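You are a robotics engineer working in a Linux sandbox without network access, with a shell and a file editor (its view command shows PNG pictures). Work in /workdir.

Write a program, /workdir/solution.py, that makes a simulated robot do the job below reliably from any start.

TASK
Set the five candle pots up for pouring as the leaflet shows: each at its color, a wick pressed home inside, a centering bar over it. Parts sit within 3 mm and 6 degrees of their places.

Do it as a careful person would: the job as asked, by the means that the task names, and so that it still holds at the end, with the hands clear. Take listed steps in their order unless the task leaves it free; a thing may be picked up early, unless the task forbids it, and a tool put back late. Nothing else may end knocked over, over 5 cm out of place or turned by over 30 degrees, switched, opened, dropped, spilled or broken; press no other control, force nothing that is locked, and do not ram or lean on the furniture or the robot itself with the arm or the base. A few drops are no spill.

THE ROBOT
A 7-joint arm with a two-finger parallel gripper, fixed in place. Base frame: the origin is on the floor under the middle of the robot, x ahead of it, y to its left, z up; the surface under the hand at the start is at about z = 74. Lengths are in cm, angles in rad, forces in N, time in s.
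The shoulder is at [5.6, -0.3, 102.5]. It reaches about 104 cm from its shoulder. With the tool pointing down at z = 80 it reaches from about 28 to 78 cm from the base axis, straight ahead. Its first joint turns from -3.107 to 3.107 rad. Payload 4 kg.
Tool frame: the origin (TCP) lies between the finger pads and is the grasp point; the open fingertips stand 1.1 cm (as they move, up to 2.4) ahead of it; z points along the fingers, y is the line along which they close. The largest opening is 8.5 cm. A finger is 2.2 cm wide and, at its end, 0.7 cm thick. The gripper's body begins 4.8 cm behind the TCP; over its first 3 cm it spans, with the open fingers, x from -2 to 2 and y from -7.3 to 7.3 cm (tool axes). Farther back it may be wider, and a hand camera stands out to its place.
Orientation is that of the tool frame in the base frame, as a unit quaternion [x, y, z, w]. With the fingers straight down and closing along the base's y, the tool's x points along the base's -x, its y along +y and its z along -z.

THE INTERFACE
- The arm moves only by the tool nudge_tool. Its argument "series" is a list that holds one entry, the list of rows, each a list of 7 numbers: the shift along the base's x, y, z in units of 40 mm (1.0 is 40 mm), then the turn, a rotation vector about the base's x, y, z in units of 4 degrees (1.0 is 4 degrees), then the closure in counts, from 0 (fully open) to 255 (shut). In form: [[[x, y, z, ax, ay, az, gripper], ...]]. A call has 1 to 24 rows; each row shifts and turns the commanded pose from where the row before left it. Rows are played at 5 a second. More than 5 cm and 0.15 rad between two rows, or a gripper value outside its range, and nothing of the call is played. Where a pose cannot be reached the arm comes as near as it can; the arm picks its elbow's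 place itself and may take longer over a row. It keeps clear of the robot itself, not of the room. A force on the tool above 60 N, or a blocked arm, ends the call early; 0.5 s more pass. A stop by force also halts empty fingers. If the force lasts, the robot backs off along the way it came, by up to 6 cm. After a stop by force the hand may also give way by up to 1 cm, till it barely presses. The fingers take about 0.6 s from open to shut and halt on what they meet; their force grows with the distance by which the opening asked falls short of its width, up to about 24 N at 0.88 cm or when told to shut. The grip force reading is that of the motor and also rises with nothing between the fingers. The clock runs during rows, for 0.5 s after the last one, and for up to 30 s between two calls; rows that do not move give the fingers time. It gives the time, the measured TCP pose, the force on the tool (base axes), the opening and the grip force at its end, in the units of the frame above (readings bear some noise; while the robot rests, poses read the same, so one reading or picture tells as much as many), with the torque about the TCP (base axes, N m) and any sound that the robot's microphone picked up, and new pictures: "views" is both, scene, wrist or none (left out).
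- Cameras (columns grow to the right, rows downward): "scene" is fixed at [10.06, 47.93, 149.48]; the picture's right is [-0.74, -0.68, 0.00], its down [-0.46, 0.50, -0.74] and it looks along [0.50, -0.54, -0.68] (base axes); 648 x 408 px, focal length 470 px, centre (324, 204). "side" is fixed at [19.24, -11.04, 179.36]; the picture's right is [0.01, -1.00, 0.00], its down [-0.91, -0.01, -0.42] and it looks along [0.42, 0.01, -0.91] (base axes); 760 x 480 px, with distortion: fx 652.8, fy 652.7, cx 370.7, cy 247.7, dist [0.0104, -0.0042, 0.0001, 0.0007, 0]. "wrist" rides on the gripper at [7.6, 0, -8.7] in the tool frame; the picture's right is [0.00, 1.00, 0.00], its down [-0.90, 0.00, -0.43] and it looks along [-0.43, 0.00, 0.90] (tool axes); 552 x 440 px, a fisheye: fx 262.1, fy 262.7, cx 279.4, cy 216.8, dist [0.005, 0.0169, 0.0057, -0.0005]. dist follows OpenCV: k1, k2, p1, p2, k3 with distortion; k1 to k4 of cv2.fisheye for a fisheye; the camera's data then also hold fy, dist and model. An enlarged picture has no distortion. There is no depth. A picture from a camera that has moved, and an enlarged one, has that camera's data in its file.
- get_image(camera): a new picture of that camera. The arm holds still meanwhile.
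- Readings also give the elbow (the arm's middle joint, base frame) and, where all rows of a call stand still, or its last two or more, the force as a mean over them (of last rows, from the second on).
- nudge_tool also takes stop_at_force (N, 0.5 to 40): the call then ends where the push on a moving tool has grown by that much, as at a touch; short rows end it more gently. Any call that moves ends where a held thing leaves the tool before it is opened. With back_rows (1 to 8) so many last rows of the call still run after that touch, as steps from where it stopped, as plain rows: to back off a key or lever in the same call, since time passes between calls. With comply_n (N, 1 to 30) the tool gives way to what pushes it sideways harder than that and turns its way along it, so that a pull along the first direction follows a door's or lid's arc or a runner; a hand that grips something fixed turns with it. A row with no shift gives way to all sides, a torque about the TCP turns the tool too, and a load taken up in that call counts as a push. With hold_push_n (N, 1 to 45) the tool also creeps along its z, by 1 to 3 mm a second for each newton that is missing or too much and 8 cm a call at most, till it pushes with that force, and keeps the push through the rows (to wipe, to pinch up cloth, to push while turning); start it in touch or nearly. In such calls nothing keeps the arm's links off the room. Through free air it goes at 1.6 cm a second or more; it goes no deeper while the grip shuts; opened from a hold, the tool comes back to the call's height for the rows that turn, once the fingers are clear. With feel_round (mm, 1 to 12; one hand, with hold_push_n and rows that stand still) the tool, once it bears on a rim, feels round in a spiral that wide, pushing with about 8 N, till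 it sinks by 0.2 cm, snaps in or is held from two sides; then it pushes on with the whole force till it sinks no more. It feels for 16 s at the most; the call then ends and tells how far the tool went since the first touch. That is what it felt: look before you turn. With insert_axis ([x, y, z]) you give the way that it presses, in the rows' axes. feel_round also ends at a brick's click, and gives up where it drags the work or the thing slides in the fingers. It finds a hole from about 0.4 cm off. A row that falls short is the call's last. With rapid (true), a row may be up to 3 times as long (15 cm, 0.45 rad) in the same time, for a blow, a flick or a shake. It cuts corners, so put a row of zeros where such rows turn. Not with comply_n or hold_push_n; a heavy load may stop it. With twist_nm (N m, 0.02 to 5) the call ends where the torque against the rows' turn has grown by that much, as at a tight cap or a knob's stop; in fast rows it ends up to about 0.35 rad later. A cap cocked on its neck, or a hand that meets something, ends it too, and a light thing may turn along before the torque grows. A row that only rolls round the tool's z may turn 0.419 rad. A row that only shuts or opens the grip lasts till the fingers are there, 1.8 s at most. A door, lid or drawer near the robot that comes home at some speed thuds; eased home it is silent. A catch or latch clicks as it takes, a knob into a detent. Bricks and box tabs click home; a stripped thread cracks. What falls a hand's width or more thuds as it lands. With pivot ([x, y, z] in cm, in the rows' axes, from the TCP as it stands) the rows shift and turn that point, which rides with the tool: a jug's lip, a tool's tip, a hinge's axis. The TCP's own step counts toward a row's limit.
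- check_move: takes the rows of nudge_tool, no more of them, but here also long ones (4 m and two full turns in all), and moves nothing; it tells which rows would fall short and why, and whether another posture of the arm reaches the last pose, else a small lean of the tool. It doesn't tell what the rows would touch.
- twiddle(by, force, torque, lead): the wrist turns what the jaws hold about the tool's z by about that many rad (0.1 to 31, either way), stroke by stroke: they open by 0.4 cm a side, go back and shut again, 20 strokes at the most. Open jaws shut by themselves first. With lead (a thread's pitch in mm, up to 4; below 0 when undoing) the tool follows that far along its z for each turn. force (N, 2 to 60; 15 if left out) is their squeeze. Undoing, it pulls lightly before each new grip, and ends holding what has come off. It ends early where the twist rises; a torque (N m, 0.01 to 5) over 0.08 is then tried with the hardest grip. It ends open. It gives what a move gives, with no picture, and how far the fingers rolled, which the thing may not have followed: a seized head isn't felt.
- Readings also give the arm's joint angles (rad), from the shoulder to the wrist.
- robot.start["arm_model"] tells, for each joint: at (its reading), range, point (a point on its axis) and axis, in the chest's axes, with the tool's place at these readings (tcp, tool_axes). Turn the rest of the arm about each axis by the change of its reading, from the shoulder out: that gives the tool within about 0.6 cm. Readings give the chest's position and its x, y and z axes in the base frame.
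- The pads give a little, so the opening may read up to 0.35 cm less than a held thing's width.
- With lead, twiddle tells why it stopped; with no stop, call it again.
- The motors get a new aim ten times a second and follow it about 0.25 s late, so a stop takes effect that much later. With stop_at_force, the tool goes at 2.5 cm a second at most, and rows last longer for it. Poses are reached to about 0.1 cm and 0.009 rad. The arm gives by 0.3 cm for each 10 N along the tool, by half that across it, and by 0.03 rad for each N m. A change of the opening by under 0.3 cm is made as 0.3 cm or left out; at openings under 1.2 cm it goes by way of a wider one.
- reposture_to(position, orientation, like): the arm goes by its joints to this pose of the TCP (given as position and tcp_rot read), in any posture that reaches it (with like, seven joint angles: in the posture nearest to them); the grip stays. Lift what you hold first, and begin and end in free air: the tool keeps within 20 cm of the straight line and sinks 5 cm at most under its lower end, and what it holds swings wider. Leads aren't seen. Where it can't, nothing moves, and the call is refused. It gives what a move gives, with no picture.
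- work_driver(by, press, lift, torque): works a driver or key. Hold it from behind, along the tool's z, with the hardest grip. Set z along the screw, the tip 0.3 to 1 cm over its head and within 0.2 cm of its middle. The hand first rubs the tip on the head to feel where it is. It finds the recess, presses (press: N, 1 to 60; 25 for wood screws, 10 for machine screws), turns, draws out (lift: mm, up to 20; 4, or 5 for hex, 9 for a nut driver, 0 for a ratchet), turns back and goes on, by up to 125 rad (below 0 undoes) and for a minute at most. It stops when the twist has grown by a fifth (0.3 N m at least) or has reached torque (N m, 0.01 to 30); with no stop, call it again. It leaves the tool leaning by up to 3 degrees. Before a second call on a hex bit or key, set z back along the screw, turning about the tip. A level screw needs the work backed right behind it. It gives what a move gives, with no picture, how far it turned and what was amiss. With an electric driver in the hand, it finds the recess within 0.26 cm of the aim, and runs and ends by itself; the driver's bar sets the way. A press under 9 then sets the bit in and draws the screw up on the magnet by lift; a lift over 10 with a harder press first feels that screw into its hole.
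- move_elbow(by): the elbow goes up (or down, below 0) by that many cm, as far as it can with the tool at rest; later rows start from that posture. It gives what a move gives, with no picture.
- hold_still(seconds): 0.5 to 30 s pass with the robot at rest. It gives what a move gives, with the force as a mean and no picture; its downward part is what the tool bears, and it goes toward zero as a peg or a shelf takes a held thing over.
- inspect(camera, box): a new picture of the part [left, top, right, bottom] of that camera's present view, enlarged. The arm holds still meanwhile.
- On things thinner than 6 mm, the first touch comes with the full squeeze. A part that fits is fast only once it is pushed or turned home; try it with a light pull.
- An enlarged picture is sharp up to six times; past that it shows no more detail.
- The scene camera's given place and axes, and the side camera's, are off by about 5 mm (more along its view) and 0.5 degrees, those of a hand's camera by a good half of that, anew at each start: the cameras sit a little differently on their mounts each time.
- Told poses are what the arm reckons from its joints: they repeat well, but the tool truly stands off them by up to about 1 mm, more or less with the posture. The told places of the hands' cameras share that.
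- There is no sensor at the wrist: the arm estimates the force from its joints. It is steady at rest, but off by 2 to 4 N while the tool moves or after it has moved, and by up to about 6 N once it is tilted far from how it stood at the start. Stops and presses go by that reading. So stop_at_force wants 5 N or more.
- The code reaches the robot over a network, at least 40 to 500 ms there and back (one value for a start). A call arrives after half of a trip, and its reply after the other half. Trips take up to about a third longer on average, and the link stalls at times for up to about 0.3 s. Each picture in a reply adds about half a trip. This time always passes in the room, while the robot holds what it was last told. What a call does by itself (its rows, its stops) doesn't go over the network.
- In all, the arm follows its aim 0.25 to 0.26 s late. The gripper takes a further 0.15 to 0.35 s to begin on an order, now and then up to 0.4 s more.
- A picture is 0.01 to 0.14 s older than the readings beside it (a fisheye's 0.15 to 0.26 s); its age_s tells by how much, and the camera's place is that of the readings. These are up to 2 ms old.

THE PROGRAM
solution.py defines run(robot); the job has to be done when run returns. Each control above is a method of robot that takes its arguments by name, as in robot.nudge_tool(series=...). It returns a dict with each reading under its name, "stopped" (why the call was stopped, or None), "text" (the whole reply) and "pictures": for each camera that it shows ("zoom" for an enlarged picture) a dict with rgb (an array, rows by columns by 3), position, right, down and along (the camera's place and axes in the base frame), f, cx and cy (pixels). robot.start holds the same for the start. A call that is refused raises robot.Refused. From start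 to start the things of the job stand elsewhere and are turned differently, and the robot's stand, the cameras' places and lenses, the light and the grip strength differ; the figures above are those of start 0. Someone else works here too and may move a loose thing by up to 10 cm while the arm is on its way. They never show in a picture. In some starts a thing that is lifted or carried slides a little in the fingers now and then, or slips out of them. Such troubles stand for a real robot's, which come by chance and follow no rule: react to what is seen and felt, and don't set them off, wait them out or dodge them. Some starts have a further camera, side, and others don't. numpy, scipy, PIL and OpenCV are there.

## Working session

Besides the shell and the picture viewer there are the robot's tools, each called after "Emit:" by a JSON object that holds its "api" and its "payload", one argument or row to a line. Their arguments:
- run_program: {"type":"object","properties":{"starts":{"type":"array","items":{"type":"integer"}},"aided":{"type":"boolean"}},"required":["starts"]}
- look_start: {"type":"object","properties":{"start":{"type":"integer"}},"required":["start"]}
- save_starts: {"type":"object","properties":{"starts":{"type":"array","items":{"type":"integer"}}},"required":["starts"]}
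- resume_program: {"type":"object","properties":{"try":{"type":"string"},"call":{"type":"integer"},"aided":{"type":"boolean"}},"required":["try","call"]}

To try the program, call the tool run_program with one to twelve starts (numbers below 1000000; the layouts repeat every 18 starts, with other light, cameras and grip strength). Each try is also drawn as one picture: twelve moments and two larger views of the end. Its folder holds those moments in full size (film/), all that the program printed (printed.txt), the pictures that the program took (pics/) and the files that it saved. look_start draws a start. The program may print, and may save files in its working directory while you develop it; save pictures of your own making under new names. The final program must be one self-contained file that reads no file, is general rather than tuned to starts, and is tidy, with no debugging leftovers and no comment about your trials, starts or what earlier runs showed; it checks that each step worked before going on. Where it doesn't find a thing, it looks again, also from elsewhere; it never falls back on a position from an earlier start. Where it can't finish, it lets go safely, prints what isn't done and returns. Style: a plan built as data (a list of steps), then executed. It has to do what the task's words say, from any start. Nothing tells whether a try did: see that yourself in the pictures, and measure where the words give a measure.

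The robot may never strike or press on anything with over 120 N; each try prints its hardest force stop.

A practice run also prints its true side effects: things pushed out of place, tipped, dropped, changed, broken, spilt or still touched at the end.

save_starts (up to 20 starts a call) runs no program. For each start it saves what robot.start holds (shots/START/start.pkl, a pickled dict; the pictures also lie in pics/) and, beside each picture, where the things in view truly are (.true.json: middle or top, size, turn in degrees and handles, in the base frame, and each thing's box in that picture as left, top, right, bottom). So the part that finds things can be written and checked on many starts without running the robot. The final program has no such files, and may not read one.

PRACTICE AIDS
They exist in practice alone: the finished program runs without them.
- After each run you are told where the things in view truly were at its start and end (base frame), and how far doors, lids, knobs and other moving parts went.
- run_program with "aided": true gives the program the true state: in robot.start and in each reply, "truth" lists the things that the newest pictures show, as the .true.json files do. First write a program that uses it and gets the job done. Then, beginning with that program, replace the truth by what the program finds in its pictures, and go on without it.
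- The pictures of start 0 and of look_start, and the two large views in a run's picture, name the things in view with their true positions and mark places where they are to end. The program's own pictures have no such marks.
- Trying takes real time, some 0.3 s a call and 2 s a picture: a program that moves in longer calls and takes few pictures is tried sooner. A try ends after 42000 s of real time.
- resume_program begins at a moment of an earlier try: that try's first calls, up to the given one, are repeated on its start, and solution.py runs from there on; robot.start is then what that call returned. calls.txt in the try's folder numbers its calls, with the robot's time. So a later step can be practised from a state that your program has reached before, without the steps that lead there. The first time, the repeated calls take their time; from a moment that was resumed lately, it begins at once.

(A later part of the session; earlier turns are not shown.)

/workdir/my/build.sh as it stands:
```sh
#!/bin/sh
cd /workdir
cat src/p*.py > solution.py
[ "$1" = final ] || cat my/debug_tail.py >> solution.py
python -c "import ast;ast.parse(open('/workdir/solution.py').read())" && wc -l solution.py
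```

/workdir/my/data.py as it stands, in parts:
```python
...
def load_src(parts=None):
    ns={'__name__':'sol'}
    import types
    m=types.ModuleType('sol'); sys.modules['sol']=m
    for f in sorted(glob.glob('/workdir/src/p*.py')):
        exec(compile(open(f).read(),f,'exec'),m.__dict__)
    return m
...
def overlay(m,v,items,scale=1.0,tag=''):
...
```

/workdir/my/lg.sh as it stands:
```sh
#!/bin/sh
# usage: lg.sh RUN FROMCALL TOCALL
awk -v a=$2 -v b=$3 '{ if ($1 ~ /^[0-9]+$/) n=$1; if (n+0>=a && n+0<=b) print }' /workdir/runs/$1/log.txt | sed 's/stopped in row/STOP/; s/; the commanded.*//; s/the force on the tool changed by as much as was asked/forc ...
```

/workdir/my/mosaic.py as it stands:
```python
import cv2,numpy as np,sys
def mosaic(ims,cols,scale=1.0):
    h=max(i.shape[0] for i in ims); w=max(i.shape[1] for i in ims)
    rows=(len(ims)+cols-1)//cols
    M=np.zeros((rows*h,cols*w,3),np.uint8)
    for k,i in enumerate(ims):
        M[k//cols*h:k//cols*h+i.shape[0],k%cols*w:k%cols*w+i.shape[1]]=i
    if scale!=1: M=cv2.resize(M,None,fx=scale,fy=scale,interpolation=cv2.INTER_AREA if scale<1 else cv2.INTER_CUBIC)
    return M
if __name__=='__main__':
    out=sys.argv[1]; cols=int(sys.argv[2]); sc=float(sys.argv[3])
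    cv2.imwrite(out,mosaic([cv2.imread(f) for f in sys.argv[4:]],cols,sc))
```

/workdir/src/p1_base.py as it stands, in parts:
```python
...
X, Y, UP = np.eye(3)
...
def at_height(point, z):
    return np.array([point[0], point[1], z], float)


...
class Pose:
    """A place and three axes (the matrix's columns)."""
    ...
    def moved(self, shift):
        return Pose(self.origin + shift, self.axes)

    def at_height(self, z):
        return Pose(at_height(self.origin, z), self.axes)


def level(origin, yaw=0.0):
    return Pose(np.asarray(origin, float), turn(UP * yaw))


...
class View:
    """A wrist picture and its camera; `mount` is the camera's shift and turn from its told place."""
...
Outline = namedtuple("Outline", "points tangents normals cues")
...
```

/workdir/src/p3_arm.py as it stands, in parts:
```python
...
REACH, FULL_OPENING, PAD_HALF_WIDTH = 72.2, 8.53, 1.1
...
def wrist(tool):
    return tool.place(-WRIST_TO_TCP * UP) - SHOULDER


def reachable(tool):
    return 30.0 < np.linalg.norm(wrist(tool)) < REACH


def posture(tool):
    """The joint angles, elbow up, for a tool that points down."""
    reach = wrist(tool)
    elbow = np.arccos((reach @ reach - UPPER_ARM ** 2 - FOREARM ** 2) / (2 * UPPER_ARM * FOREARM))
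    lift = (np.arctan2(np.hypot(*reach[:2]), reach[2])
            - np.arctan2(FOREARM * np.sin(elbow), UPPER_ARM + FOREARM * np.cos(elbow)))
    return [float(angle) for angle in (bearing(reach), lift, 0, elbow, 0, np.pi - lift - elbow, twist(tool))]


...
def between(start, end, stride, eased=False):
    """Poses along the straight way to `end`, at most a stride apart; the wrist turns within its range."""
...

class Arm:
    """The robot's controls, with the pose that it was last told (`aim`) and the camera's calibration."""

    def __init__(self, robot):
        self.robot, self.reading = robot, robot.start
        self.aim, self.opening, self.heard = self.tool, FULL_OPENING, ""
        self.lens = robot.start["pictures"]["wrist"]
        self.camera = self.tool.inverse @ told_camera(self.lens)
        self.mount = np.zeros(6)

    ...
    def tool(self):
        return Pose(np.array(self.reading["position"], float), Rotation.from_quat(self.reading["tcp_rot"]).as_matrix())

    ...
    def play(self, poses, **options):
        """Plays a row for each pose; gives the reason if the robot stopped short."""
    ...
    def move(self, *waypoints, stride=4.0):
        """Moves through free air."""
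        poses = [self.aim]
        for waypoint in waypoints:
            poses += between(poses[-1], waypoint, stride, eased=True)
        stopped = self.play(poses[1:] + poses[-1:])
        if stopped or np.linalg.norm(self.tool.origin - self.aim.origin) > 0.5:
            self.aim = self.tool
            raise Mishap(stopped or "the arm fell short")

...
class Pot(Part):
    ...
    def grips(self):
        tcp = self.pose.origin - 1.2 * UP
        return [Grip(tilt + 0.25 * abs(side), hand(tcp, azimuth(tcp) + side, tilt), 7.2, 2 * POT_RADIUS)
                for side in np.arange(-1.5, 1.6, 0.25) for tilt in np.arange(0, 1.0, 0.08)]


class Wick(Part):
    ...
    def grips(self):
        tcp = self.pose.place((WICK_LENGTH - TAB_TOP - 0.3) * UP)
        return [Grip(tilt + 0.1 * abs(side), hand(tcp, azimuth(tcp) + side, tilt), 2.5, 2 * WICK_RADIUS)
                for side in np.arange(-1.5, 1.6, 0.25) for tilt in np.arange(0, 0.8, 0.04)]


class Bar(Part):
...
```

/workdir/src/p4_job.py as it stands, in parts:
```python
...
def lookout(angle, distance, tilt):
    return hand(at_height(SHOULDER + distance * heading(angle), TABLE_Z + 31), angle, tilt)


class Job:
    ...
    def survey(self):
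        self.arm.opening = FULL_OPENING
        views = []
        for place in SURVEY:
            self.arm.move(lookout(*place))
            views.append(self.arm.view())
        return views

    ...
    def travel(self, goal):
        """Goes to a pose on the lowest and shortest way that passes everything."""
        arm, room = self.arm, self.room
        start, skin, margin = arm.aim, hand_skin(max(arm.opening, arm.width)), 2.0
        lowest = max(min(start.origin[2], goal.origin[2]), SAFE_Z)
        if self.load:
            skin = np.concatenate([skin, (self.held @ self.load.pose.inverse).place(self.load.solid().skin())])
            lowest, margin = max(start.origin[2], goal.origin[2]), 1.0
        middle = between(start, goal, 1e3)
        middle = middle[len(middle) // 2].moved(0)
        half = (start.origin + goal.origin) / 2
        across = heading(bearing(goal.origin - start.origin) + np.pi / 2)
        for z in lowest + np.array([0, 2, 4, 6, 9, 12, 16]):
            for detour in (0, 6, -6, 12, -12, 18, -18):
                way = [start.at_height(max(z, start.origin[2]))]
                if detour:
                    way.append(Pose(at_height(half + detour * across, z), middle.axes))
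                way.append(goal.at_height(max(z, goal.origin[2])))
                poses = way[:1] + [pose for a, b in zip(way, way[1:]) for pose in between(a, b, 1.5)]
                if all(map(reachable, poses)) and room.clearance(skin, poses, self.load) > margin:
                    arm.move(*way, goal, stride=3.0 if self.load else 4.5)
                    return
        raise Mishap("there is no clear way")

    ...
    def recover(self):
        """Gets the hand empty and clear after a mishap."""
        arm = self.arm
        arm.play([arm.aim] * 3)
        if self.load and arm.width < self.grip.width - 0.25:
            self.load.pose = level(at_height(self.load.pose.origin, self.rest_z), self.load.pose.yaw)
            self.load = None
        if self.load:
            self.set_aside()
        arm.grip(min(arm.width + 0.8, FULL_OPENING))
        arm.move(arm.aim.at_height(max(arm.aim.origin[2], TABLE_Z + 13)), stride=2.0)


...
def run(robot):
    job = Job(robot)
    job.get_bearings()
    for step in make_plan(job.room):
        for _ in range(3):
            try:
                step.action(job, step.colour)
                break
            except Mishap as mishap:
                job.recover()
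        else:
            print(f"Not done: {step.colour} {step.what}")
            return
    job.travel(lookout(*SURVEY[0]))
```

```bash
cd /workdir && grep -h "saf\|stop_at_force': 25\|press_from" runs/011_start1/log.txt runs/011_start2/log.txt | grep "25}\|press_from" | cut -c1-140; my/lg.sh 011_start1 192 222
```

```text
121 nudge 15 {'stop_at_force': 25} t227 [59.65, -9.82, 84.48] F [-3.3, 2.0, 10.9] w 0.32 snap 
138 nudge 14 {'stop_at_force': 25} t252 [59.64, -1.29, 84.39] F [-1.5, 1.2, 12.0] w 0.32 snap 
154 nudge 15 {'stop_at_force': 25} t278 [59.67, 7.06, 84.42] F [-5.1, 1.0, 13.9] w 0.32 snap 
172 nudge 15 {'stop_at_force': 25} t305 [59.66, 15.38, 84.38] F [-2.3, 1.1, 11.4] w 0.32 snap 
191 nudge 16 {'stop_at_force': 25} t334 [59.52, 23.89, 84.34] F [-0.8, 0.0, 14.0] w 0.32 snap 
127 nudge 16 {'stop_at_force': 25} t254 [59.59, -24.77, 84.62] F [-3.7, 1.3, 13.3] w 0.32 snap 
145 nudge 15 {'stop_at_force': 25} t284 [59.58, -16.35, 84.55] F [-3.3, 0.5, 14.3] w 0.32 snap 
163 nudge 15 {'stop_at_force': 25} t314 [59.62, -7.94, 84.5] F [-2.1, -0.4, 15.6] w 0.32 snap 
183 nudge 14 {'stop_at_force': 25} t345 [59.57, 0.45, 84.53] F [-2.5, -1.7, 13.0] w 0.32 snap 
201 nudge 14 {'stop_at_force': 25} t374 [59.55, 8.93, 84.5] F [-2.3, -1.3, 12.8] w 0.32 snap 
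192 nudge 2  t336 [59.54, 23.91, 84.34] F [0.3, 2.2, 0.2] w 1.4  
193 nudge 5  t337 [59.3, 23.87, 88.43] F [-0.3, 2.1, 0.3] w 1.4  
194 inspect pic 41
   fit [59.63 23.82 81.  ] d [0.04 0.07 0.  ] rot [0. 0. 0.] borne 0.83 truth red [59.6, 23.9, 77.9] 0 -115.0
== lay_bar red
  - choose_grip
      bar [ 61.98 -30.38  75.4 ] cost 0.08 twist 0.82 lean 0.00 open 3.6
195 nudge 23  t343 [61.98, -30.28, 84.72] F [-0.1, 0.9, 0.4] w 8.51  
196 get_image pic 42
   fit [ 62.03 -30.35  75.4 ] d [ 0. -0.  0.] rot [0. 0. 0.] borne 0.72 truth bar [61.9, -30.3, 74.7] 0 19.0
  - choose_grip
      bar [ 62.03 -30.35  75.4 ] cost 0.08 twist 0.82 lean 0.00 open 3.6
197 nudge 2  t345 [62.02, -30.25, 84.76] F [0.0, 0.8, 0.2] w 3.56  
198 nudge 17 saf8 t349 [62.06, -30.21, 76.59] F [-0.1, 0.4, 0.5] w 3.56  
199 nudge 2  t350 [62.06, -30.21, 76.59] F [-0.2, 0.4, 0.6] w 1.79  
200 nudge 5  t352 [62.04, -30.27, 79.83] F [-0.5, 1.5, -0.7] w 1.79  
201 nudge 24  t357 [60.28, 10.9, 88.63] F [-0.7, 1.9, -0.4] w 1.79  
202 nudge 11  t360 [59.73, 24.03, 88.63] F [0.0, 1.7, 0.4] w 1.79  
203 inspect pic 43
   fit [59.6  23.93 87.42] d [-0.05 -0.02  0.02] rot [0.36 0.25 0.11] borne 0.97 truth bar [59.6, 24.0, 86.7] 0 0.0
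204 nudge 2  t361 [59.77, 24.06, 87.71] F [1.7, 1.4, 0.7] w 1.79  
205 nudge 2  t362 [59.75, 23.89, 87.93] F [1.1, 1.7, 0.6] w 1.79  
  - sink 0.25 0.25
206 nudge 20 saf6 t367 [59.82, 23.85, 83.3] F [-0.4, 0.3, 1.7] w 1.79  
      above -0.01
207 nudge 2  t368 [59.76, 23.83, 83.14] F [-0.6, 2.0, -0.5] w 2.92  
208 nudge 7  t370 [59.76, 23.84, 90.22] F [-1.1, 1.4, -0.2] w 2.92  
209 inspect pic 44
   fit [59.75 23.68 82.09] d [ 0.06 -0.06  0.  ] rot [-0.   -0.    0.32] borne 0.96 truth bar [59.7, 23.7, 81.4] 0 0.0
== lay_bar cream
  - choose_grip
      bar [ 45.96 -25.96  75.4 ] cost 0.11 twist -1.13 lean 0.00 open 3.6
210 nudge 24  t377 [45.91, -25.87, 84.94] F [0.4, 0.7, 1.5] w 8.51  
211 get_image pic 45
   fit [ 45.98 -26.03  75.4 ] d [ 0. -0.  0.] rot [0. 0. 0.] borne 0.69 truth bar [45.9, -25.9, 74.7] 0 -97.0
  - choose_grip
      bar [ 45.98 -26.03  75.4 ] cost 0.11 twist -1.11 lean 0.00 open 3.6
212 nudge 2  t379 [46.0, -25.93, 84.95] F [-0.4, 0.0, 0.8] w 3.63  
213 nudge 17 saf8 t383 [45.98, -25.93, 76.76] F [-0.8, 0.8, -1.0] w 3.63  
214 nudge 2  t384 [45.97, -25.91, 76.74] F [-1.0, 1.0, -0.7] w 1.79  
215 nudge 5  t386 [45.94, -25.88, 79.97] F [0.9, 0.6, 0.4] w 1.79  
216 nudge 24  t392 [58.82, 13.34, 88.88] F [-0.1, -0.1, 0.0] w 1.79  
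217 nudge 5  t393 [59.59, 15.44, 88.97] F [-0.6, 0.0, -1.6] w 1.79  
218 inspect pic 46
   fit [59.55 15.33 87.59] d [-0.16  0.13  0.04] rot [0.07 0.17 0.22] borne 0.99 truth bar [59.6, 15.4, 86.9] 0 0.0
219 nudge 2  t394 [59.74, 15.5, 88.08] F [-0.6, 0.3, 0.3] w 1.79  
220 nudge 2  t395 [59.82, 15.42, 88.07] F [-1.3, 0.2, 0.1] w 1.79  
221 nudge 2  t396 [59.81, 15.43, 88.06] F [-1.3, 0.1, 0.0] w 1.79  
  - sink 0.25 0.25
222 nudge 20 saf6 t401 [59.73, 15.44, 83.48] F [-0.6, 1.3, 3.8] w 1.79  
      above 0.00
```

View /workdir/runs/011_start1/film.png

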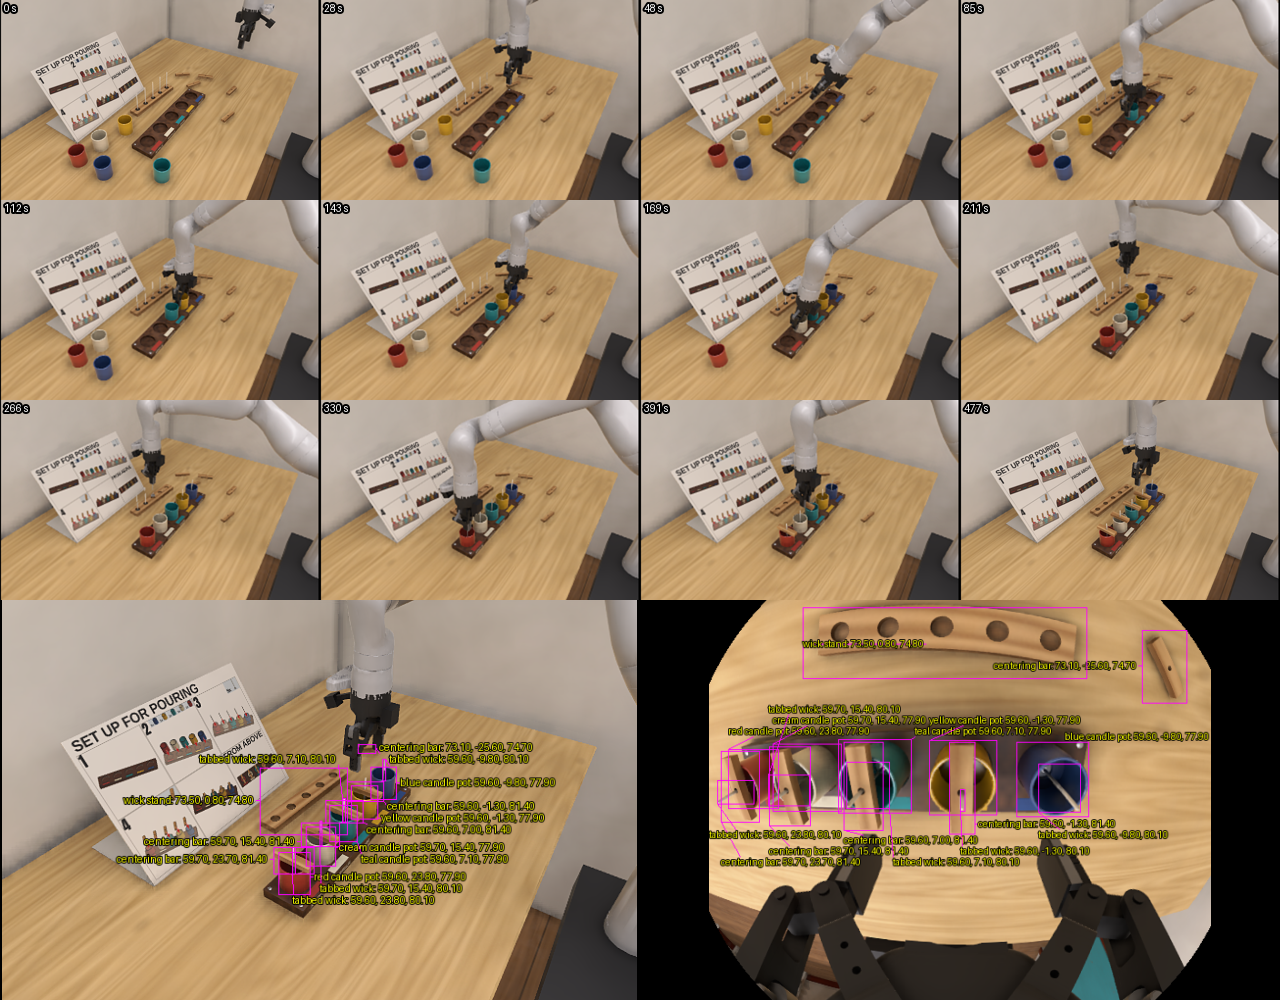

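```bash
cd /workdir && my/lg.sh 011_start1 254 257; cat > my/t_x.py <<'E'
from data import *
m=load_src()
b=m.Bar(m.level([73.1,-25.6,75.4],0.0))
import pickle
L=pickle.load(open('/workdir/runs/011_start1/log2.pkl','rb'))
t=[t for t in L[-1]['truth'] or [] if 'bar' in t['name']]
for yaw in (0.3,):
    b=m.Bar(m.level([73.1,-25.6,75.4],yaw))
    g=sorted([g for g in b.grips() if m.reachable(g.tool) and m.reachable(g.tool.at_height(85))],key=lambda g:g.cost)[0]
    print(g.cost,[ (z,round(float(np.linalg.norm(m.wrist(g.tool.at_height(z)))),1)) for z in (77,85,89.5)],m.REACH)
E
cd my && python t_x.py
```

```text
254 nudge 2  t464 [59.61, -1.26, 83.37] F [1.0, 1.2, 0.6] w 2.92  
255 nudge 7  t466 [59.67, -1.21, 90.42] F [-1.4, 1.4, -0.1] w 2.92  
256 inspect pic 53
   fit [59.62 -1.34 82.07] d [0.01 0.03 0.  ] rot [0.   0.   0.07] borne 0.94 truth bar [59.6, -1.3, 81.4] 0 0.0
== lay_bar blue
  - choose_grip
      bar [ 73.05 -25.68  75.4 ] cost 0.19 twist 1.11 lean 0.08 open 3.6
!! MISHAP in lay_bar there is no clear way
  - recover
257 nudge 3  t468 [59.67, -1.2, 90.39] F [-1.3, 1.3, -0.1] w 8.51  
0.14652424508101422 [(77, 70.0), (85, 71.1), (89.5, 72.1)] 72.2
```

View /workdir/start0/pics/000_side.png

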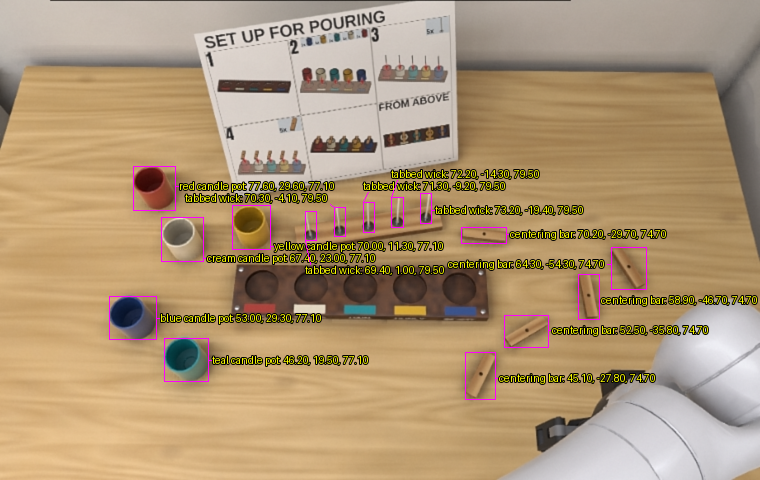

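```bash
cd /workdir && python - <<'E'
import re
p='src/p3_arm.py'; s=open(p).read()
s=s.replace('''def posture(tool):''','''def within_reach(tool):
    """The pose, lowered as far as it takes for the arm to reach it."""
    x, y, z = wrist(tool)
    return tool.moved(min(np.sqrt(max((REACH - 0.01) ** 2 - x * x - y * y, 0.0)) - z, 0.0) * UP)


def posture(tool):''')
s=s.replace('''class Arm:
''','''def route(waypoints, stride):
    """Poses through the waypoints, slowing down at each, and never higher than the arm reaches."""
    return [within_reach(pose) for start, end in zip(waypoints, waypoints[1:])
            for pose in between(start, end, stride, eased=True)]


class Arm:
''')
s=s.replace('''        poses = [self.aim]
        for waypoint in waypoints:
            poses += between(poses[-1], waypoint, stride, eased=True)
        stopped = self.play(poses[1:] + poses[-1:])
''','''        poses = route([self.aim, *waypoints], stride)
        stopped = self.play(poses + poses[-1:])
''')
open(p,'w').write(s)
p='src/p4_job.py'; s=open(p).read()
s=s.replace('''                poses = way[:1] + [pose for a, b in zip(way, way[1:]) for pose in between(a, b, 1.5)]
''','''                poses = route(way, 2.2)
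''')
s=s.replace('''            self.load.pose = level(at_height(self.load.pose.origin, self.rest_z), self.load.pose.yaw)
''','''            self.load.pose = level(at_height((arm.tool @ self.held).origin, self.rest_z), self.load.pose.yaw)
''')
s=s.replace('''            print(f"Not done: {step.colour} {step.what}")
            return
''','''            print(f"Not done: {step.colour} {step.what}")
            job.travel(lookout(0, 48, 0)); job.survey()
            return
''')
open(p,'w').write(s)
E
my/build.sh
```

```text
1231 solution.py
```

Emit:
{"api": "run_program", "payload": {
  "starts": [3,4,5,6,7,8],
  "aided": true
}}

```text
start 3: the program ran to its end; ended at 270 s after 140 calls; force stops 0; side effects: none; picture: runs/012_start3/film.png
truly, at the start (base frame, cm): red candle pot middle [69.0, 22.5, 77.1], turned 79.0 degrees; centering bar middle [42.8, -37.9, 74.7], turned -130.0 degrees; cream candle pot middle [71.6, 13.7, 77.1], turned -85.0 degrees; centering bar middle [62.7, -40.9, 74.7], turned -109.0 degrees; teal candle pot middle [45.8, -0.2, 77.1], turned 16.0 degrees; centering bar middle [74.5, -32.5, 74.7], turned 71.0 degrees; yellow candle pot middle [76.4, 4.9, 77.1], turned -79.0 degrees; centering bar middle [52.1, -42.8, 74.7], turned -89.0 degrees; blue candle pot middle [41.3, 10.3, 77.1], turned -85.0 degrees; centering bar middle [71.2, -49.8, 74.7], turned 105.0 degrees; tabbed wick middle [73.3, -3.3, 79.5], turned -98.0 degrees; tabbed wick middle [72.6, -8.5, 79.5], turned -98.0 degrees; tabbed wick middle [71.9, -13.6, 79.5], turned -98.0 degrees; tabbed wick middle [71.2, -18.8, 79.5], turned -98.0 degrees; tabbed wick middle [70.4, -23.9, 79.5], turned -98.0 degrees
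truly, at the end (base frame, cm): red candle pot middle [59.7, 3.8, 77.9], turned 58.0 degrees; centering bar middle [42.8, -37.9, 74.7], turned -130.0 degrees; cream candle pot middle [59.6, -4.6, 77.9], turned -97.0 degrees; centering bar middle [62.7, -40.9, 74.7], turned -109.0 degrees; teal candle pot middle [59.7, -13.0, 77.9], turned 16.0 degrees; centering bar middle [74.5, -32.5, 74.7], turned 71.0 degrees; yellow candle pot middle [76.0, 0.9, 77.8], turned -51.0 degrees; centering bar middle [52.1, -42.8, 74.7], turned -89.0 degrees; blue candle pot middle [59.7, -29.8, 77.9], turned -101.0 degrees; centering bar middle [71.2, -49.8, 74.7], turned 105.0 degrees; tabbed wick middle [73.3, -3.3, 79.5], turned -98.0 degrees; tabbed wick middle [72.6, -8.5, 79.5], turned -98.0 degrees; tabbed wick middle [71.9, -13.6, 79.5], turned -98.0 degrees; tabbed wick middle [71.1, -18.8, 79.5], turned -98.0 degrees; tabbed wick middle [70.4, -23.9, 79.5], turned -98.0 degrees; wick stand middle [71.9, -13.7, 74.8], turned -98.0 degrees
MISHAP seat_pot yellow call 90 stopped in row 5: the held thing left the tool; the commanded pose is now the measured one
MISHAP seat_pot yellow call 108 no pot is in sight
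MISHAP seat_pot yellow call 124 no pot is in sight
Not done: yellow pot in its socket

start 4: the program ran to its end; ended at 813 s after 442 calls; force stops 0; side effects: none; picture: runs/012_start4/film.png
truly, at the start (base frame, cm): red candle pot middle [68.8, 35.8, 77.1], turned 142.0 degrees; centering bar middle [51.5, -30.0, 74.7], turned -18.0 degrees; cream candle pot middle [71.6, 25.0, 77.1], turned 55.0 degrees; centering bar middle [61.9, -31.8, 74.7], turned -114.0 degrees; teal candle pot middle [58.8, 25.2, 77.1], turned 25.0 degrees; centering bar middle [70.0, -32.1, 74.7], turned 175.0 degrees; yellow candle pot middle [73.8, 15.6, 77.1], turned -140.0 degrees; centering bar middle [68.3, -49.5, 74.7], turned 93.0 degrees; blue candle pot middle [57.8, 41.2, 77.1], turned -112.0 degrees; centering bar middle [50.1, -44.5, 74.7], turned 45.0 degrees; tabbed wick middle [72.5, 6.6, 79.5], turned -90.0 degrees; tabbed wick middle [72.6, 1.4, 79.5], turned -90.0 degrees; tabbed wick middle [72.6, -3.8, 79.5], turned -90.0 degrees; tabbed wick middle [72.6, -9.0, 79.5], turned -90.0 degrees; tabbed wick middle [72.7, -14.2, 79.5], turned -90.0 degrees; wick stand middle [72.6, -3.8, 74.8], turned -90.0 degrees
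truly, at the end (base frame, cm): red candle pot middle [59.7, 13.8, 77.9], turned 112.0 degrees; centering bar middle [59.8, 13.9, 81.4], turned 0.0 degrees; cream candle pot middle [59.7, 5.4, 77.9], turned 34.0 degrees; centering bar middle [59.7, -3.1, 81.4], turned 0.0 degrees; teal candle pot middle [59.6, -3.0, 77.9], turned -2.0 degrees; centering bar middle [59.8, 5.4, 81.4], turned -180.0 degrees; yellow candle pot middle [59.7, -11.4, 77.9], turned -152.0 degrees; centering bar middle [59.7, -19.8, 81.4], turned 180.0 degrees; blue candle pot middle [59.6, -19.9, 77.9], turned -147.0 degrees; centering bar middle [59.8, -11.4, 81.4], turned -180.0 degrees; tabbed wick middle [59.7, 13.8, 80.1], turned -98.0 degrees; tabbed wick middle [59.7, 5.4, 80.1], turned -92.0 degrees; tabbed wick middle [59.6, -3.0, 80.1], turned -86.0 degrees; tabbed wick middle [59.7, -11.4, 80.1], turned -77.0 degrees; tabbed wick middle [59.6, -19.9, 80.1], turned -65.0 degrees; wick stand middle [72.6, -3.4, 74.8], turned -90.0 degrees
MISHAP seat_pot teal call 56 the pot does not go into its socket
MISHAP seat_pot teal call 89 the pot does not go into its socket
MISHAP seat_pot yellow call 159 the pot does not go into its socket
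MISHAP lay_bar teal call 339 the arm fell short
MISHAP lay_bar teal call 359 the arm fell short
MISHAP lay_bar blue call 407 the fingers did not close on the bar

start 5: the program ran to its end; ended at 547 s after 282 calls; force stops 0; side effects: wick bar is still touched; picture: runs/012_start5/film.png
truly, at the start (base frame, cm): red candle pot middle [81.1, 30.3, 77.1], turned -88.0 degrees; centering bar middle [52.3, -33.3, 74.7], turned 12.0 degrees; cream candle pot middle [70.1, 28.7, 77.1], turned -88.0 degrees; centering bar middle [73.2, -22.8, 74.7], turned -65.0 degrees; teal candle pot middle [38.0, 21.5, 77.1], turned 126.0 degrees; centering bar middle [69.5, -35.2, 74.7], turned 6.0 degrees; yellow candle pot middle [68.4, 14.9, 77.1], turned 153.0 degrees; centering bar middle [48.7, -52.4, 74.7], turned -129.0 degrees; blue candle pot middle [66.5, 37.3, 77.1], turned -49.0 degrees; centering bar middle [66.9, -49.3, 74.7], turned -46.0 degrees; tabbed wick middle [69.3, 6.8, 79.5], turned -92.0 degrees; tabbed wick middle [69.1, 1.6, 79.5], turned -92.0 degrees; tabbed wick middle [68.9, -3.6, 79.5], turned -92.0 degrees; tabbed wick middle [68.7, -8.8, 79.5], turned -92.0 degrees; tabbed wick middle [68.5, -14.0, 79.5], turned -92.0 degrees
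truly, at the end (base frame, cm): red candle pot middle [59.6, 13.7, 77.9], turned -95.0 degrees; centering bar middle [58.9, 13.6, 88.1], turned 0.0 degrees; cream candle pot middle [59.7, 5.4, 77.9], turned -112.0 degrees; centering bar middle [73.2, -22.8, 74.7], turned -65.0 degrees; teal candle pot middle [59.6, -3.0, 77.9], turned 93.0 degrees; centering bar middle [69.5, -35.2, 74.7], turned 6.0 degrees; yellow candle pot middle [59.6, -11.4, 77.9], turned 112.0 degrees; centering bar middle [48.7, -52.4, 74.7], turned -129.0 degrees; blue candle pot middle [59.7, -19.9, 77.9], turned -80.0 degrees; centering bar middle [66.9, -49.3, 74.7], turned -46.0 degrees; tabbed wick middle [59.6, 13.7, 80.1], turned -117.0 degrees; tabbed wick middle [59.7, 5.4, 80.1], turned -95.0 degrees; tabbed wick middle [59.6, -3.0, 80.1], turned -89.0 degrees; tabbed wick middle [59.6, -11.4, 80.1], turned -81.0 degrees; tabbed wick middle [59.7, -19.9, 80.1], turned -64.0 degrees; wick stand middle [68.9, -3.4, 74.8], turned -92.0 degrees
MISHAP seat_pot teal call 56 the pot does not go into its socket
MISHAP lay_bar red call 254 the arm fell short
MISHAP lay_bar red call 280 the arm fell short
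.py", line 1162, in run
    job.recover()
    ~~~~~~~~~~~^^
  File "solution.py", line 1213, in g
    try: r=f(self,*a,**k)
           ~^^^^^^^^^^^^^
  File "solution.py", line 1136, in recover
    self.set_aside()
    ~~~~~~~~~~~~~~^^
  File "solution.py", line 1213, in g
    try: r=f(self,*a,**k)
           ~^^^^^^^^^^^^^
  File "solution.py", line 1123, in set_aside
    arm.move(arm.aim.moved(3.2 * UP), stride=1.5)
    ~~~~~~~~^^^^^^^^^^^^^^^^^^^^^^^^^^^^^^^^^^^^^
  File "solution.py", line 651, in move
    raise Mishap(stopped or "the arm fell short")
<run_path>.Mishap: the arm fell short

start 6: the program ran to its end; ended at 581 s after 281 calls; force stops 0; side effects: none; picture: runs/012_start6/film.png
truly, at the start (base frame, cm): red candle pot middle [76.8, 26.9, 77.1], turned 80.0 degrees; centering bar middle [45.4, -41.5, 74.7], turned 96.0 degrees; cream candle pot middle [82.0, 18.6, 77.1], turned -5.0 degrees; centering bar middle [48.6, -31.4, 74.7], turned 164.0 degrees; teal candle pot middle [45.5, 8.0, 77.1], turned 112.0 degrees; centering bar middle [73.7, -33.1, 74.7], turned -115.0 degrees; yellow candle pot middle [67.6, 16.9, 77.1], turned -112.0 degrees; centering bar middle [58.8, -41.2, 74.7], turned -26.0 degrees; blue candle pot middle [56.4, 33.6, 77.1], turned -177.0 degrees; centering bar middle [52.6, -54.4, 74.7], turned 80.0 degrees; tabbed wick middle [72.2, 2.7, 79.5], turned -87.0 degrees; tabbed wick middle [72.5, -2.5, 79.5], turned -87.0 degrees; tabbed wick middle [72.8, -7.6, 79.5], turned -87.0 degrees; tabbed wick middle [73.1, -12.8, 79.5], turned -87.0 degrees; tabbed wick middle [73.4, -18.0, 79.5], turned -87.0 degrees; wick stand middle [72.8, -7.6, 74.8], turned -87.0 degrees
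truly, at the end (base frame, cm): red candle pot middle [59.6, 8.7, 77.9], turned 59.0 degrees; centering bar middle [59.7, -8.1, 81.4], turned 180.0 degrees; cream candle pot middle [59.6, 0.3, 77.9], turned -18.0 degrees; centering bar middle [59.7, 0.3, 81.4], turned -180.0 degrees; teal candle pot middle [59.7, -8.1, 77.9], turned 101.0 degrees; centering bar middle [59.7, -24.9, 81.4], turned 180.0 degrees; yellow candle pot middle [59.6, -16.4, 77.9], turned -127.0 degrees; centering bar middle [59.7, 8.7, 81.4], turned 0.0 degrees; blue candle pot middle [59.6, -24.9, 77.9], turned 150.0 degrees; centering bar middle [59.6, -16.4, 81.4], turned 180.0 degrees; tabbed wick middle [59.6, 8.7, 80.1], turned -89.0 degrees; tabbed wick middle [59.6, 0.3, 80.1], turned -83.0 degrees; tabbed wick middle [59.7, -8.1, 80.1], turned -75.0 degrees; tabbed wick middle [59.6, -16.4, 80.1], turned -67.0 degrees; tabbed wick middle [59.6, -24.9, 80.1], turned -72.0 degrees; wick stand middle [72.8, -7.6, 74.8], turned -87.0 degrees

start 7: the program ran to its end; ended at 597 s after 320 calls; force stops 0; side effects: none; picture: runs/012_start7/film.png
truly, at the start (base frame, cm): red candle pot middle [76.8, 41.0, 77.1], turned -97.0 degrees; centering bar middle [39.4, -8.6, 74.7], turned -122.0 degrees; cream candle pot middle [67.9, 33.9, 77.1], turned -82.0 degrees; centering bar middle [44.9, -26.0, 74.7], turned -161.0 degrees; teal candle pot middle [45.1, 22.6, 77.1], turned -121.0 degrees; centering bar middle [76.2, -17.8, 74.7], turned 170.0 degrees; yellow candle pot middle [70.3, 23.6, 77.1], turned 68.0 degrees; centering bar middle [59.3, -38.2, 74.7], turned -98.0 degrees; blue candle pot middle [57.7, 44.4, 77.1], turned 57.0 degrees;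 centering bar middle [77.2, -39.2, 74.7], turned 71.0 degrees; tabbed wick middle [69.3, 8.6, 79.5], turned -79.0 degrees; tabbed wick middle [70.3, 3.5, 79.5], turned -79.0 degrees; tabbed wick middle [71.3, -1.6, 79.5], turned -79.0 degrees; tabbed wick middle [72.3, -6.7, 79.5], turned -79.0 degrees; tabbed wick middle [73.2, -11.8, 79.5], turned -79.0 degrees
truly, at the end (base frame, cm): red candle pot middle [59.5, 23.8, 77.9], turned -122.0 degrees; centering bar middle [59.8, 6.9, 81.4], turned -180.0 degrees; cream candle pot middle [59.7, 15.4, 77.9], turned -111.0 degrees; centering bar middle [59.6, 23.8, 81.4], turned 180.0 degrees; teal candle pot middle [59.7, 7.0, 77.9], turned -151.0 degrees; centering bar middle [59.7, -1.4, 81.4], turned 180.0 degrees; yellow candle pot middle [59.6, -1.4, 77.9], turned 48.0 degrees; centering bar middle [59.8, 15.3, 81.4], turned 0.0 degrees; blue candle pot middle [59.7, -9.8, 77.9], turned 16.0 degrees; centering bar middle [59.7, -9.9, 81.4], turned -180.0 degrees; tabbed wick middle [59.5, 23.8, 80.1], turned -66.0 degrees; tabbed wick middle [59.7, 15.4, 80.1], turned -80.0 degrees; tabbed wick middle [59.7, 7.0, 80.1], turned -67.0 degrees; tabbed wick middle [59.6, -1.4, 80.1], turned -71.0 degrees; tabbed wick middle [59.7, -9.8, 80.1], turned -70.0 degrees; wick stand middle [71.3, -1.6, 74.8], turned -79.0 degrees
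MISHAP lay_bar yellow call 269 the arm fell short

start 8: the program ran to its end; ended at 508 s after 247 calls; force stops 0; side effects: none; picture: runs/012_start8/film.png
truly, at the start (base frame, cm): red candle pot middle [79.5, 38.0, 77.1], turned -45.0 degrees; centering bar middle [47.0, -29.6, 74.7], turned -87.0 degrees; cream candle pot middle [74.7, 21.9, 77.1], turned -142.0 degrees; centering bar middle [73.5, -21.9, 74.7], turned 3.0 degrees; teal candle pot middle [50.8, 25.1, 77.1], turned 99.0 degrees; centering bar middle [72.3, -39.5, 74.7], turned 122.0 degrees; yellow candle pot middle [76.7, 10.1, 77.1], turned -179.0 degrees; centering bar middle [54.4, -40.5, 74.7], turned 161.0 degrees; blue candle pot middle [42.4, 35.0, 77.1], turned 161.0 degrees; centering bar middle [60.3, -52.9, 74.7], turned 43.0 degrees; tabbed wick middle [68.9, 4.6, 79.5], turned -89.0 degrees; tabbed wick middle [69.0, -0.6, 79.5], turned -89.0 degrees; tabbed wick middle [69.1, -5.8, 79.5], turned -89.0 degrees; tabbed wick middle [69.2, -11.0, 79.5], turned -89.0 degrees; tabbed wick middle [69.4, -16.2, 79.5], turned -89.0 degrees
truly, at the end (base frame, cm): red candle pot middle [59.6, 13.7, 77.9], turned -64.0 degrees; centering bar middle [47.0, -29.6, 74.7], turned -87.0 degrees; cream candle pot middle [59.6, 5.4, 77.9], turned -163.0 degrees; centering bar middle [73.5, -21.9, 74.7], turned 3.0 degrees; teal candle pot middle [59.6, -3.0, 77.9], turned 70.0 degrees; centering bar middle [72.3, -39.5, 74.7], turned 122.0 degrees; yellow candle pot middle [59.6, -11.4, 77.9], turned 172.0 degrees; centering bar middle [54.4, -40.5, 74.7], turned 161.0 degrees; blue candle pot middle [59.6, -19.8, 77.9], turned 120.0 degrees; centering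 bar middle [60.3, -52.9, 74.7], turned 43.0 degrees; tabbed wick middle [47.6, 14.9, 74.6], turned -94.0 degrees; tabbed wick middle [59.6, 5.4, 80.1], turned -88.0 degrees; tabbed wick middle [59.6, -3.0, 80.1], turned -82.0 degrees; tabbed wick middle [59.6, -11.4, 80.1], turned -64.0 degrees; tabbed wick middle [59.6, -19.8, 80.1], turned -69.0 degrees; wick stand middle [69.1, -5.6, 74.8], turned -89.0 degrees
MISHAP press_wick red call 181 the wick is not where it should be in the fingers
MISHAP press_wick red call 213 the wick did not snap home
MISHAP press_wick red call 231 no wick is in sight
Not done: red wick pressed home
```

```bash
cd /workdir && my/lg.sh 012_start4 20 58
```

```text
20 nudge 16  t38 [56.13, 0.86, 94.07] F [-0.3, 0.8, -0.3] w 8.52  
21 inspect pic 9
22 nudge 24  t43 [56.22, -6.09, 94.04] F [0.2, 1.5, 0.8] w 8.52  
23 nudge 8  t46 [56.14, -7.06, 94.1] F [-0.4, 0.9, -0.3] w 8.52  
24 inspect pic 10
25 nudge 22  t51 [56.12, -3.09, 90.06] F [-0.7, 2.2, 0.9] w 8.52  
26 inspect pic 11
   calib [59.46 -3.05 76.05] -0.0016 [-0.21 -0.1  -0.42] [0.35 0.02 0.11] 0.010
== seat_pot teal
  - choose_grip
      pot [58.68 25.36 80.2 ] cost 0.00 twist 0.00 lean 0.00 open 7.2
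27 nudge 14  t67 [58.71, 25.47, 87.01] F [0.8, 0.0, -0.1] w 8.52  
28 get_image pic 12
   fit [58.7  25.15 80.2 ] d [0.25 0.03 0.  ] rot [0. 0. 0.] borne 0.80 truth teal [58.8, 25.2, 77.1] 0 25.0
  - choose_grip
      pot [58.7  25.15 80.2 ] cost 0.00 twist 0.00 lean 0.00 open 7.2
29 nudge 2  t69 [58.75, 25.25, 87.02] F [0.2, 1.0, -0.3] w 7.2  
30 nudge 16 saf8 t73 [58.7, 25.24, 78.97] F [0.3, 0.6, 0.5] w 7.2  
31 nudge 2  t75 [58.72, 25.22, 79.01] F [0.3, 0.1, 0.7] w 5.61  
32 nudge 5  t76 [58.75, 25.24, 82.26] F [1.1, 1.2, -2.1] w 5.61  
33 nudge 18  t81 [59.51, -2.9, 82.35] F [-0.9, 1.3, -0.4] w 5.61  
34 inspect pic 13
   fit [59.34 -2.9  83.49] d [-0.12 -0.06  0.05] rot [-0.28  0.19  0.14] borne 0.93 truth teal [59.6, -2.9, 80.4] 0 -1.0
35 nudge 2  t82 [59.61, -2.99, 81.45] F [-1.0, 0.9, -0.6] w 5.61  
36 nudge 2  t83 [59.63, -2.98, 81.48] F [-0.9, 0.9, -0.5] w 5.61  
37 nudge 2  t84 [59.65, -3.08, 81.43] F [0.1, 1.2, -0.4] w 5.61  
  - sink 0.25 0.2
38 nudge 10 saf6 t86 [59.65, -3.11, 80.86] F [0.3, 1.7, 0.1] w 5.61  STOP 6: force
      above 1.00
39 nudge 3  t87 [59.69, -2.95, 82.38] F [-0.4, -0.3, -0.7] w 5.61  
40 inspect pic 14
   fit [59.51 -2.95 83.49] d [-0.   -0.01  0.03] rot [-0.07 -0.09  0.03] borne 0.94 truth teal [59.8, -2.9, 80.5] 0 -1.0
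41 nudge 2  t89 [59.66, -2.97, 81.48] F [-0.3, 1.4, -1.2] w 5.61  
42 nudge 2  t90 [59.68, -3.09, 81.48] F [-0.3, 0.7, -0.5] w 5.61  
  - sink 0.25 0.2
43 nudge 10 saf6 t92 [59.59, -3.07, 80.82] F [-1.3, 0.5, 0.8] w 5.61  STOP 7: force
      above 0.93
44 nudge 3  t93 [59.64, -2.91, 82.38] F [-0.5, 1.5, -1.7] w 5.61  
45 inspect pic 15
   fit [59.45 -2.91 83.49] d [-0.02  0.01  0.01] rot [-0.02  0.7  -0.06] borne 0.93 truth teal [59.7, -2.9, 80.5] 1 -1.0
46 nudge 2  t94 [59.62, -2.94, 81.52] F [-0.3, 0.9, -1.0] w 5.61  
47 nudge 2  t95 [59.63, -3.06, 81.45] F [-0.9, 1.0, -0.8] w 5.61  
  - sink 0.25 0.2
48 nudge 10 saf6 t97 [59.62, -3.05, 80.81] F [-0.7, 1.0, 0.6] w 5.61  STOP 6: force
      above 0.92
49 nudge 3  t98 [59.64, -2.91, 82.47] F [-0.8, 0.4, -2.7] w 5.61  
50 inspect pic 16
   fit [59.42 -2.91 83.56] d [-0.04 -0.    0.01] rot [ 0.   0.4 -0. ] borne 0.92 truth teal [59.7, -2.9, 80.6] 0 -1.0
51 nudge 2  t100 [59.65, -2.93, 81.48] F [-0.7, 1.3, -0.4] w 5.61  
52 nudge 2  t100 [59.71, -3.15, 81.54] F [0.0, 2.0, -0.2] w 5.61  
53 nudge 2  t102 [59.67, -3.0, 81.49] F [0.1, 1.9, 0.2] w 5.61  
54 nudge 2  t103 [59.68, -3.01, 81.5] F [0.1, 1.8, 0.2] w 5.61  
  - sink 0.25 0.2
55 nudge 10 saf6 t105 [59.62, -3.01, 80.81] F [-0.7, 0.2, 0.3] w 5.61  STOP 7: force
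      above 0.91
56 nudge 3  t106 [59.66, -2.97, 82.44] F [-0.3, 1.3, -0.9] w 5.61  
!! MISHAP in seat_pot the pot does not go into its socket
  - recover
57 nudge 3  t107 [59.64, -2.97, 82.41] F [-0.2, 1.2, -0.9] w 5.61  
  - set_aside
58 nudge 5  t109 [59.67, -2.96, 85.6] F [-0.2, 1.2, -1.8] w 5.61  
```

```bash
cd /workdir && my/lg.sh 012_start3 82 93; echo ......; my/lg.sh 012_start5 243 256; echo .....; my/lg.sh 012_start7 262 270
```

```text
82 nudge 7  t164 [59.58, -4.62, 86.83] F [-0.3, 0.0, -1.2] w 6.67  
83 inspect pic 23
   fit [59.66 -4.48 81.  ] d [0.02 0.07 0.  ] rot [0. 0. 0.] borne 0.91 truth cream [59.6, -4.6, 77.9] 0 -97.0
== seat_pot yellow
  - choose_grip
      pot [76.52  5.15 80.2 ] cost 0.08 twist 0.00 lean 0.08 open 7.2
84 nudge 10  t166 [76.45, 5.19, 87.13] F [-0.1, 1.3, -0.4] w 8.47  
85 get_image pic 24
   fit [76.4   4.91 80.2 ] d [-0.01  0.02  0.  ] rot [0. 0. 0.] borne 0.70 truth yellow [76.4, 4.9, 77.1] 0 -79.0
  - choose_grip
      pot [76.4   4.91 80.2 ] cost 0.08 twist 0.00 lean 0.08 open 7.2
86 nudge 2  t168 [76.37, 4.96, 87.19] F [-1.1, 1.9, -0.1] w 7.2  
87 nudge 16 saf8 t172 [76.33, 4.9, 79.11] F [-0.7, 1.9, -0.6] w 7.2  
88 nudge 2  t174 [76.37, 4.93, 79.13] F [-0.4, 2.1, -0.5] w 5.57  
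89 nudge 5  t175 [76.37, 4.99, 82.42] F [-0.4, 0.4, -2.8] w 5.57  
90 nudge 24  t178 [76.27, 4.89, 88.71] F [-0.7, 1.0, 0.4] w 0.0  STOP 5: the held thing left the tool
!! MISHAP in seat_pot STOP 5: the held thing left the tool
  - recover
91 nudge 3  t179 [76.27, 4.89, 88.71] F [-0.7, 1.4, -0.1] w 0.0  
92 nudge 2  t180 [76.27, 4.89, 88.71] F [-0.7, 1.4, -0.1] w 0.79  
93 nudge 2  t181 [76.27, 4.89, 88.71] F [-0.7, 1.4, -0.1] w 0.79  
== seat_pot yellow
  - choose_grip
      pot [76.3   4.86 80.2 ] cost 0.14 twist -0.25 lean 0.08 open 7.2
......
243 get_image pic 50
   fit [ 52.41 -33.34  75.4 ] d [-0. -0.  0.] rot [ 0.  0. -0.] borne 0.84 truth bar [52.3, -33.3, 74.7] 0 12.0
  - choose_grip
      bar [ 52.41 -33.34  75.4 ] cost 0.08 twist 0.83 lean 0.00 open 3.6
244 nudge 2  t476 [52.58, -33.35, 85.05] F [-0.1, -0.9, -0.3] w 3.65  
245 nudge 17 saf8 t480 [52.56, -33.32, 76.9] F [-0.5, 0.3, 0.1] w 3.65  
246 nudge 2  t482 [52.55, -33.32, 76.9] F [-0.2, 0.3, 0.1] w 1.79  
247 nudge 5  t484 [52.63, -33.27, 80.16] F [0.0, -0.5, -0.7] w 1.79  
248 nudge 24  t489 [59.15, 8.38, 89.25] F [-0.9, -0.9, 0.1] w 1.79  
249 nudge 7  t491 [59.99, 13.69, 89.27] F [0.4, -0.5, 0.1] w 1.79  
250 inspect pic 51
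   fit [60.3  13.68 88.45] d [ 0.45  0.02 -0.68] rot [-0.4   3.47  1.08] borne 0.78 truth bar [59.7, 13.7, 87.1] 0 0.0
251 nudge 3  t493 [59.65, 13.71, 87.74] F [0.2, -1.0, -0.2] w 1.79  
252 nudge 2  t495 [59.43, 13.61, 87.63] F [0.9, -0.4, 1.3] w 1.79  
253 nudge 2  t496 [59.5, 13.69, 87.64] F [1.7, -1.2, 3.7] w 1.79  
254 nudge 2  t497 [59.51, 13.68, 87.62] F [1.5, -0.6, 4.8] w 1.79  
!! MISHAP in lay_bar the arm fell short
  - recover
255 nudge 3  t498 [59.51, 13.68, 87.62] F [1.5, -0.3, 5.0] w 1.79  
  - set_aside
256 nudge 5  t500 [59.38, 13.74, 90.57] F [-0.1, -0.1, -0.6] w 1.79  
.....
262 inspect pic 55
   fit [59.75 -1.14 88.15] d [ 0.13 -0.09 -0.36] rot [-0.29  3.14  0.8 ] borne 0.82 truth bar [59.6, -1.1, 87.1] 0 180.0
263 nudge 3  t480 [60.77, -1.12, 88.05] F [3.7, -0.2, 0.1] w 1.78  
264 nudge 2  t480 [60.76, -1.25, 87.93] F [3.2, -0.8, 0.7] w 1.78  
265 nudge 2  t482 [60.65, -1.24, 87.82] F [1.8, -2.5, 1.1] w 1.78  
  - sink 0.25 0.25
266 nudge 20 saf6 t483 [60.73, -1.23, 87.53] F [2.6, 1.8, 1.3] w 1.78  STOP 5: force
      above 4.23
267 nudge 3  t484 [60.79, -1.1, 88.78] F [1.4, -1.2, -0.5] w 1.78  
268 inspect pic 56
   fit [60.08 -1.25 88.17] d [ 0.5   0.03 -0.54] rot [ 0.05  1.98 -0.62] borne 0.68 truth bar [59.4, -1.2, 86.5] 3 -179.0
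269 nudge 3  t486 [60.56, -1.07, 87.65] F [3.5, 1.4, 6.7] w 1.78  
!! MISHAP in lay_bar the arm fell short
  - recover
270 nudge 3  t487 [60.56, -1.08, 87.64] F [3.4, 1.2, 6.7] w 1.78  
  - set_aside
```

```bash
cd /workdir && cat > my/pic.py <<'E'
# usage: pic.py RUN n1 n2 ... (pic indices) ; writes my/a.png with fits overlaid
from data import *
m=load_src()
run=sys.argv[1]; L=pickle.load(open(f'/workdir/runs/{run}/log2.pkl','rb'))
def view(e,m=m):
    p=dict(e['pic'],rgb=cv2.imdecode(e['pic']['rgb'],1)); return m.View(p,e['mount'])
if __name__=='__main__':
    ims=[]
    for a in sys.argv[2:]:
        e=L[int(a)]; v=view(e)
        items=[(m.Outline(*o),m.Pose(p,ax)) for o,p,ax,b in e['fits']]
        ims.append(overlay(m,v,items,1.0,f"{a} n{e['n']}"))
    cv2.imwrite('/workdir/my/a.png',mosaic(ims))
E
cat my/mosaic.py; cd my; python pic.py 012_start3 24 25 26 27; my=1; cp a.png b.png; python pic.py 012_start5 50 51; ../my/lg.sh 012_start3 93 100
```

```text
import cv2,numpy as np,sys
def mosaic(ims,cols,scale=1.0):
    h=max(i.shape[0] for i in ims); w=max(i.shape[1] for i in ims)
    rows=(len(ims)+cols-1)//cols
    M=np.zeros((rows*h,cols*w,3),np.uint8)
    for k,i in enumerate(ims):
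        M[k//cols*h:k//cols*h+i.shape[0],k%cols*w:k%cols*w+i.shape[1]]=i
    if scale!=1: M=cv2.resize(M,None,fx=scale,fy=scale,interpolation=cv2.INTER_AREA if scale<1 else cv2.INTER_CUBIC)
    return M
if __name__=='__main__':
    out=sys.argv[1]; cols=int(sys.argv[2]); sc=float(sys.argv[3])
    cv2.imwrite(out,mosaic([cv2.imread(f) for f in sys.argv[4:]],cols,sc))
93 nudge 2  t181 [76.27, 4.89, 88.71] F [-0.7, 1.4, -0.1] w 0.79  
== seat_pot yellow
  - choose_grip
      pot [76.3   4.86 80.2 ] cost 0.14 twist -0.25 lean 0.08 open 7.2
94 nudge 6  t183 [76.28, 4.89, 86.96] F [0.5, 1.2, -0.2] w 8.47  
95 get_image pic 25
  - search
96 nudge 13  t187 [54.04, -0.04, 104.98] F [-0.5, 1.6, -1.6] w 8.47  
97 nudge 2  t188 [54.05, -0.04, 104.96] F [-0.6, 1.8, -1.7] w 8.47  
98 get_image pic 26
99 nudge 12  t191 [45.59, 27.15, 104.99] F [-0.9, 1.5, -0.3] w 8.47  
100 get_image pic 27Traceback (most recent call last):
  File "/workdir/my/pic.py", line 13, in <module>
    cv2.imwrite('/workdir/my/a.png',mosaic(ims))
                                    ~~~~~~^^^^^
TypeError: mosaic() missing 1 required positional argument: 'cols'
Traceback (most recent call last):
  File "/workdir/my/pic.py", line 13, in <module>
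    cv2.imwrite('/workdir/my/a.png',mosaic(ims))
                                    ~~~~~~^^^^^
TypeError: mosaic() missing 1 required positional argument: 'cols'
```

```bash
cd /workdir/my && sed -i "s/mosaic(ims))/mosaic(ims,min(len(ims),3) if len(ims)!=4 else 2))/" pic.py && python pic.py 012_start3 24 25 && cp a.png b.png && python pic.py 012_start5 50 51
```

```text
(no output)
```

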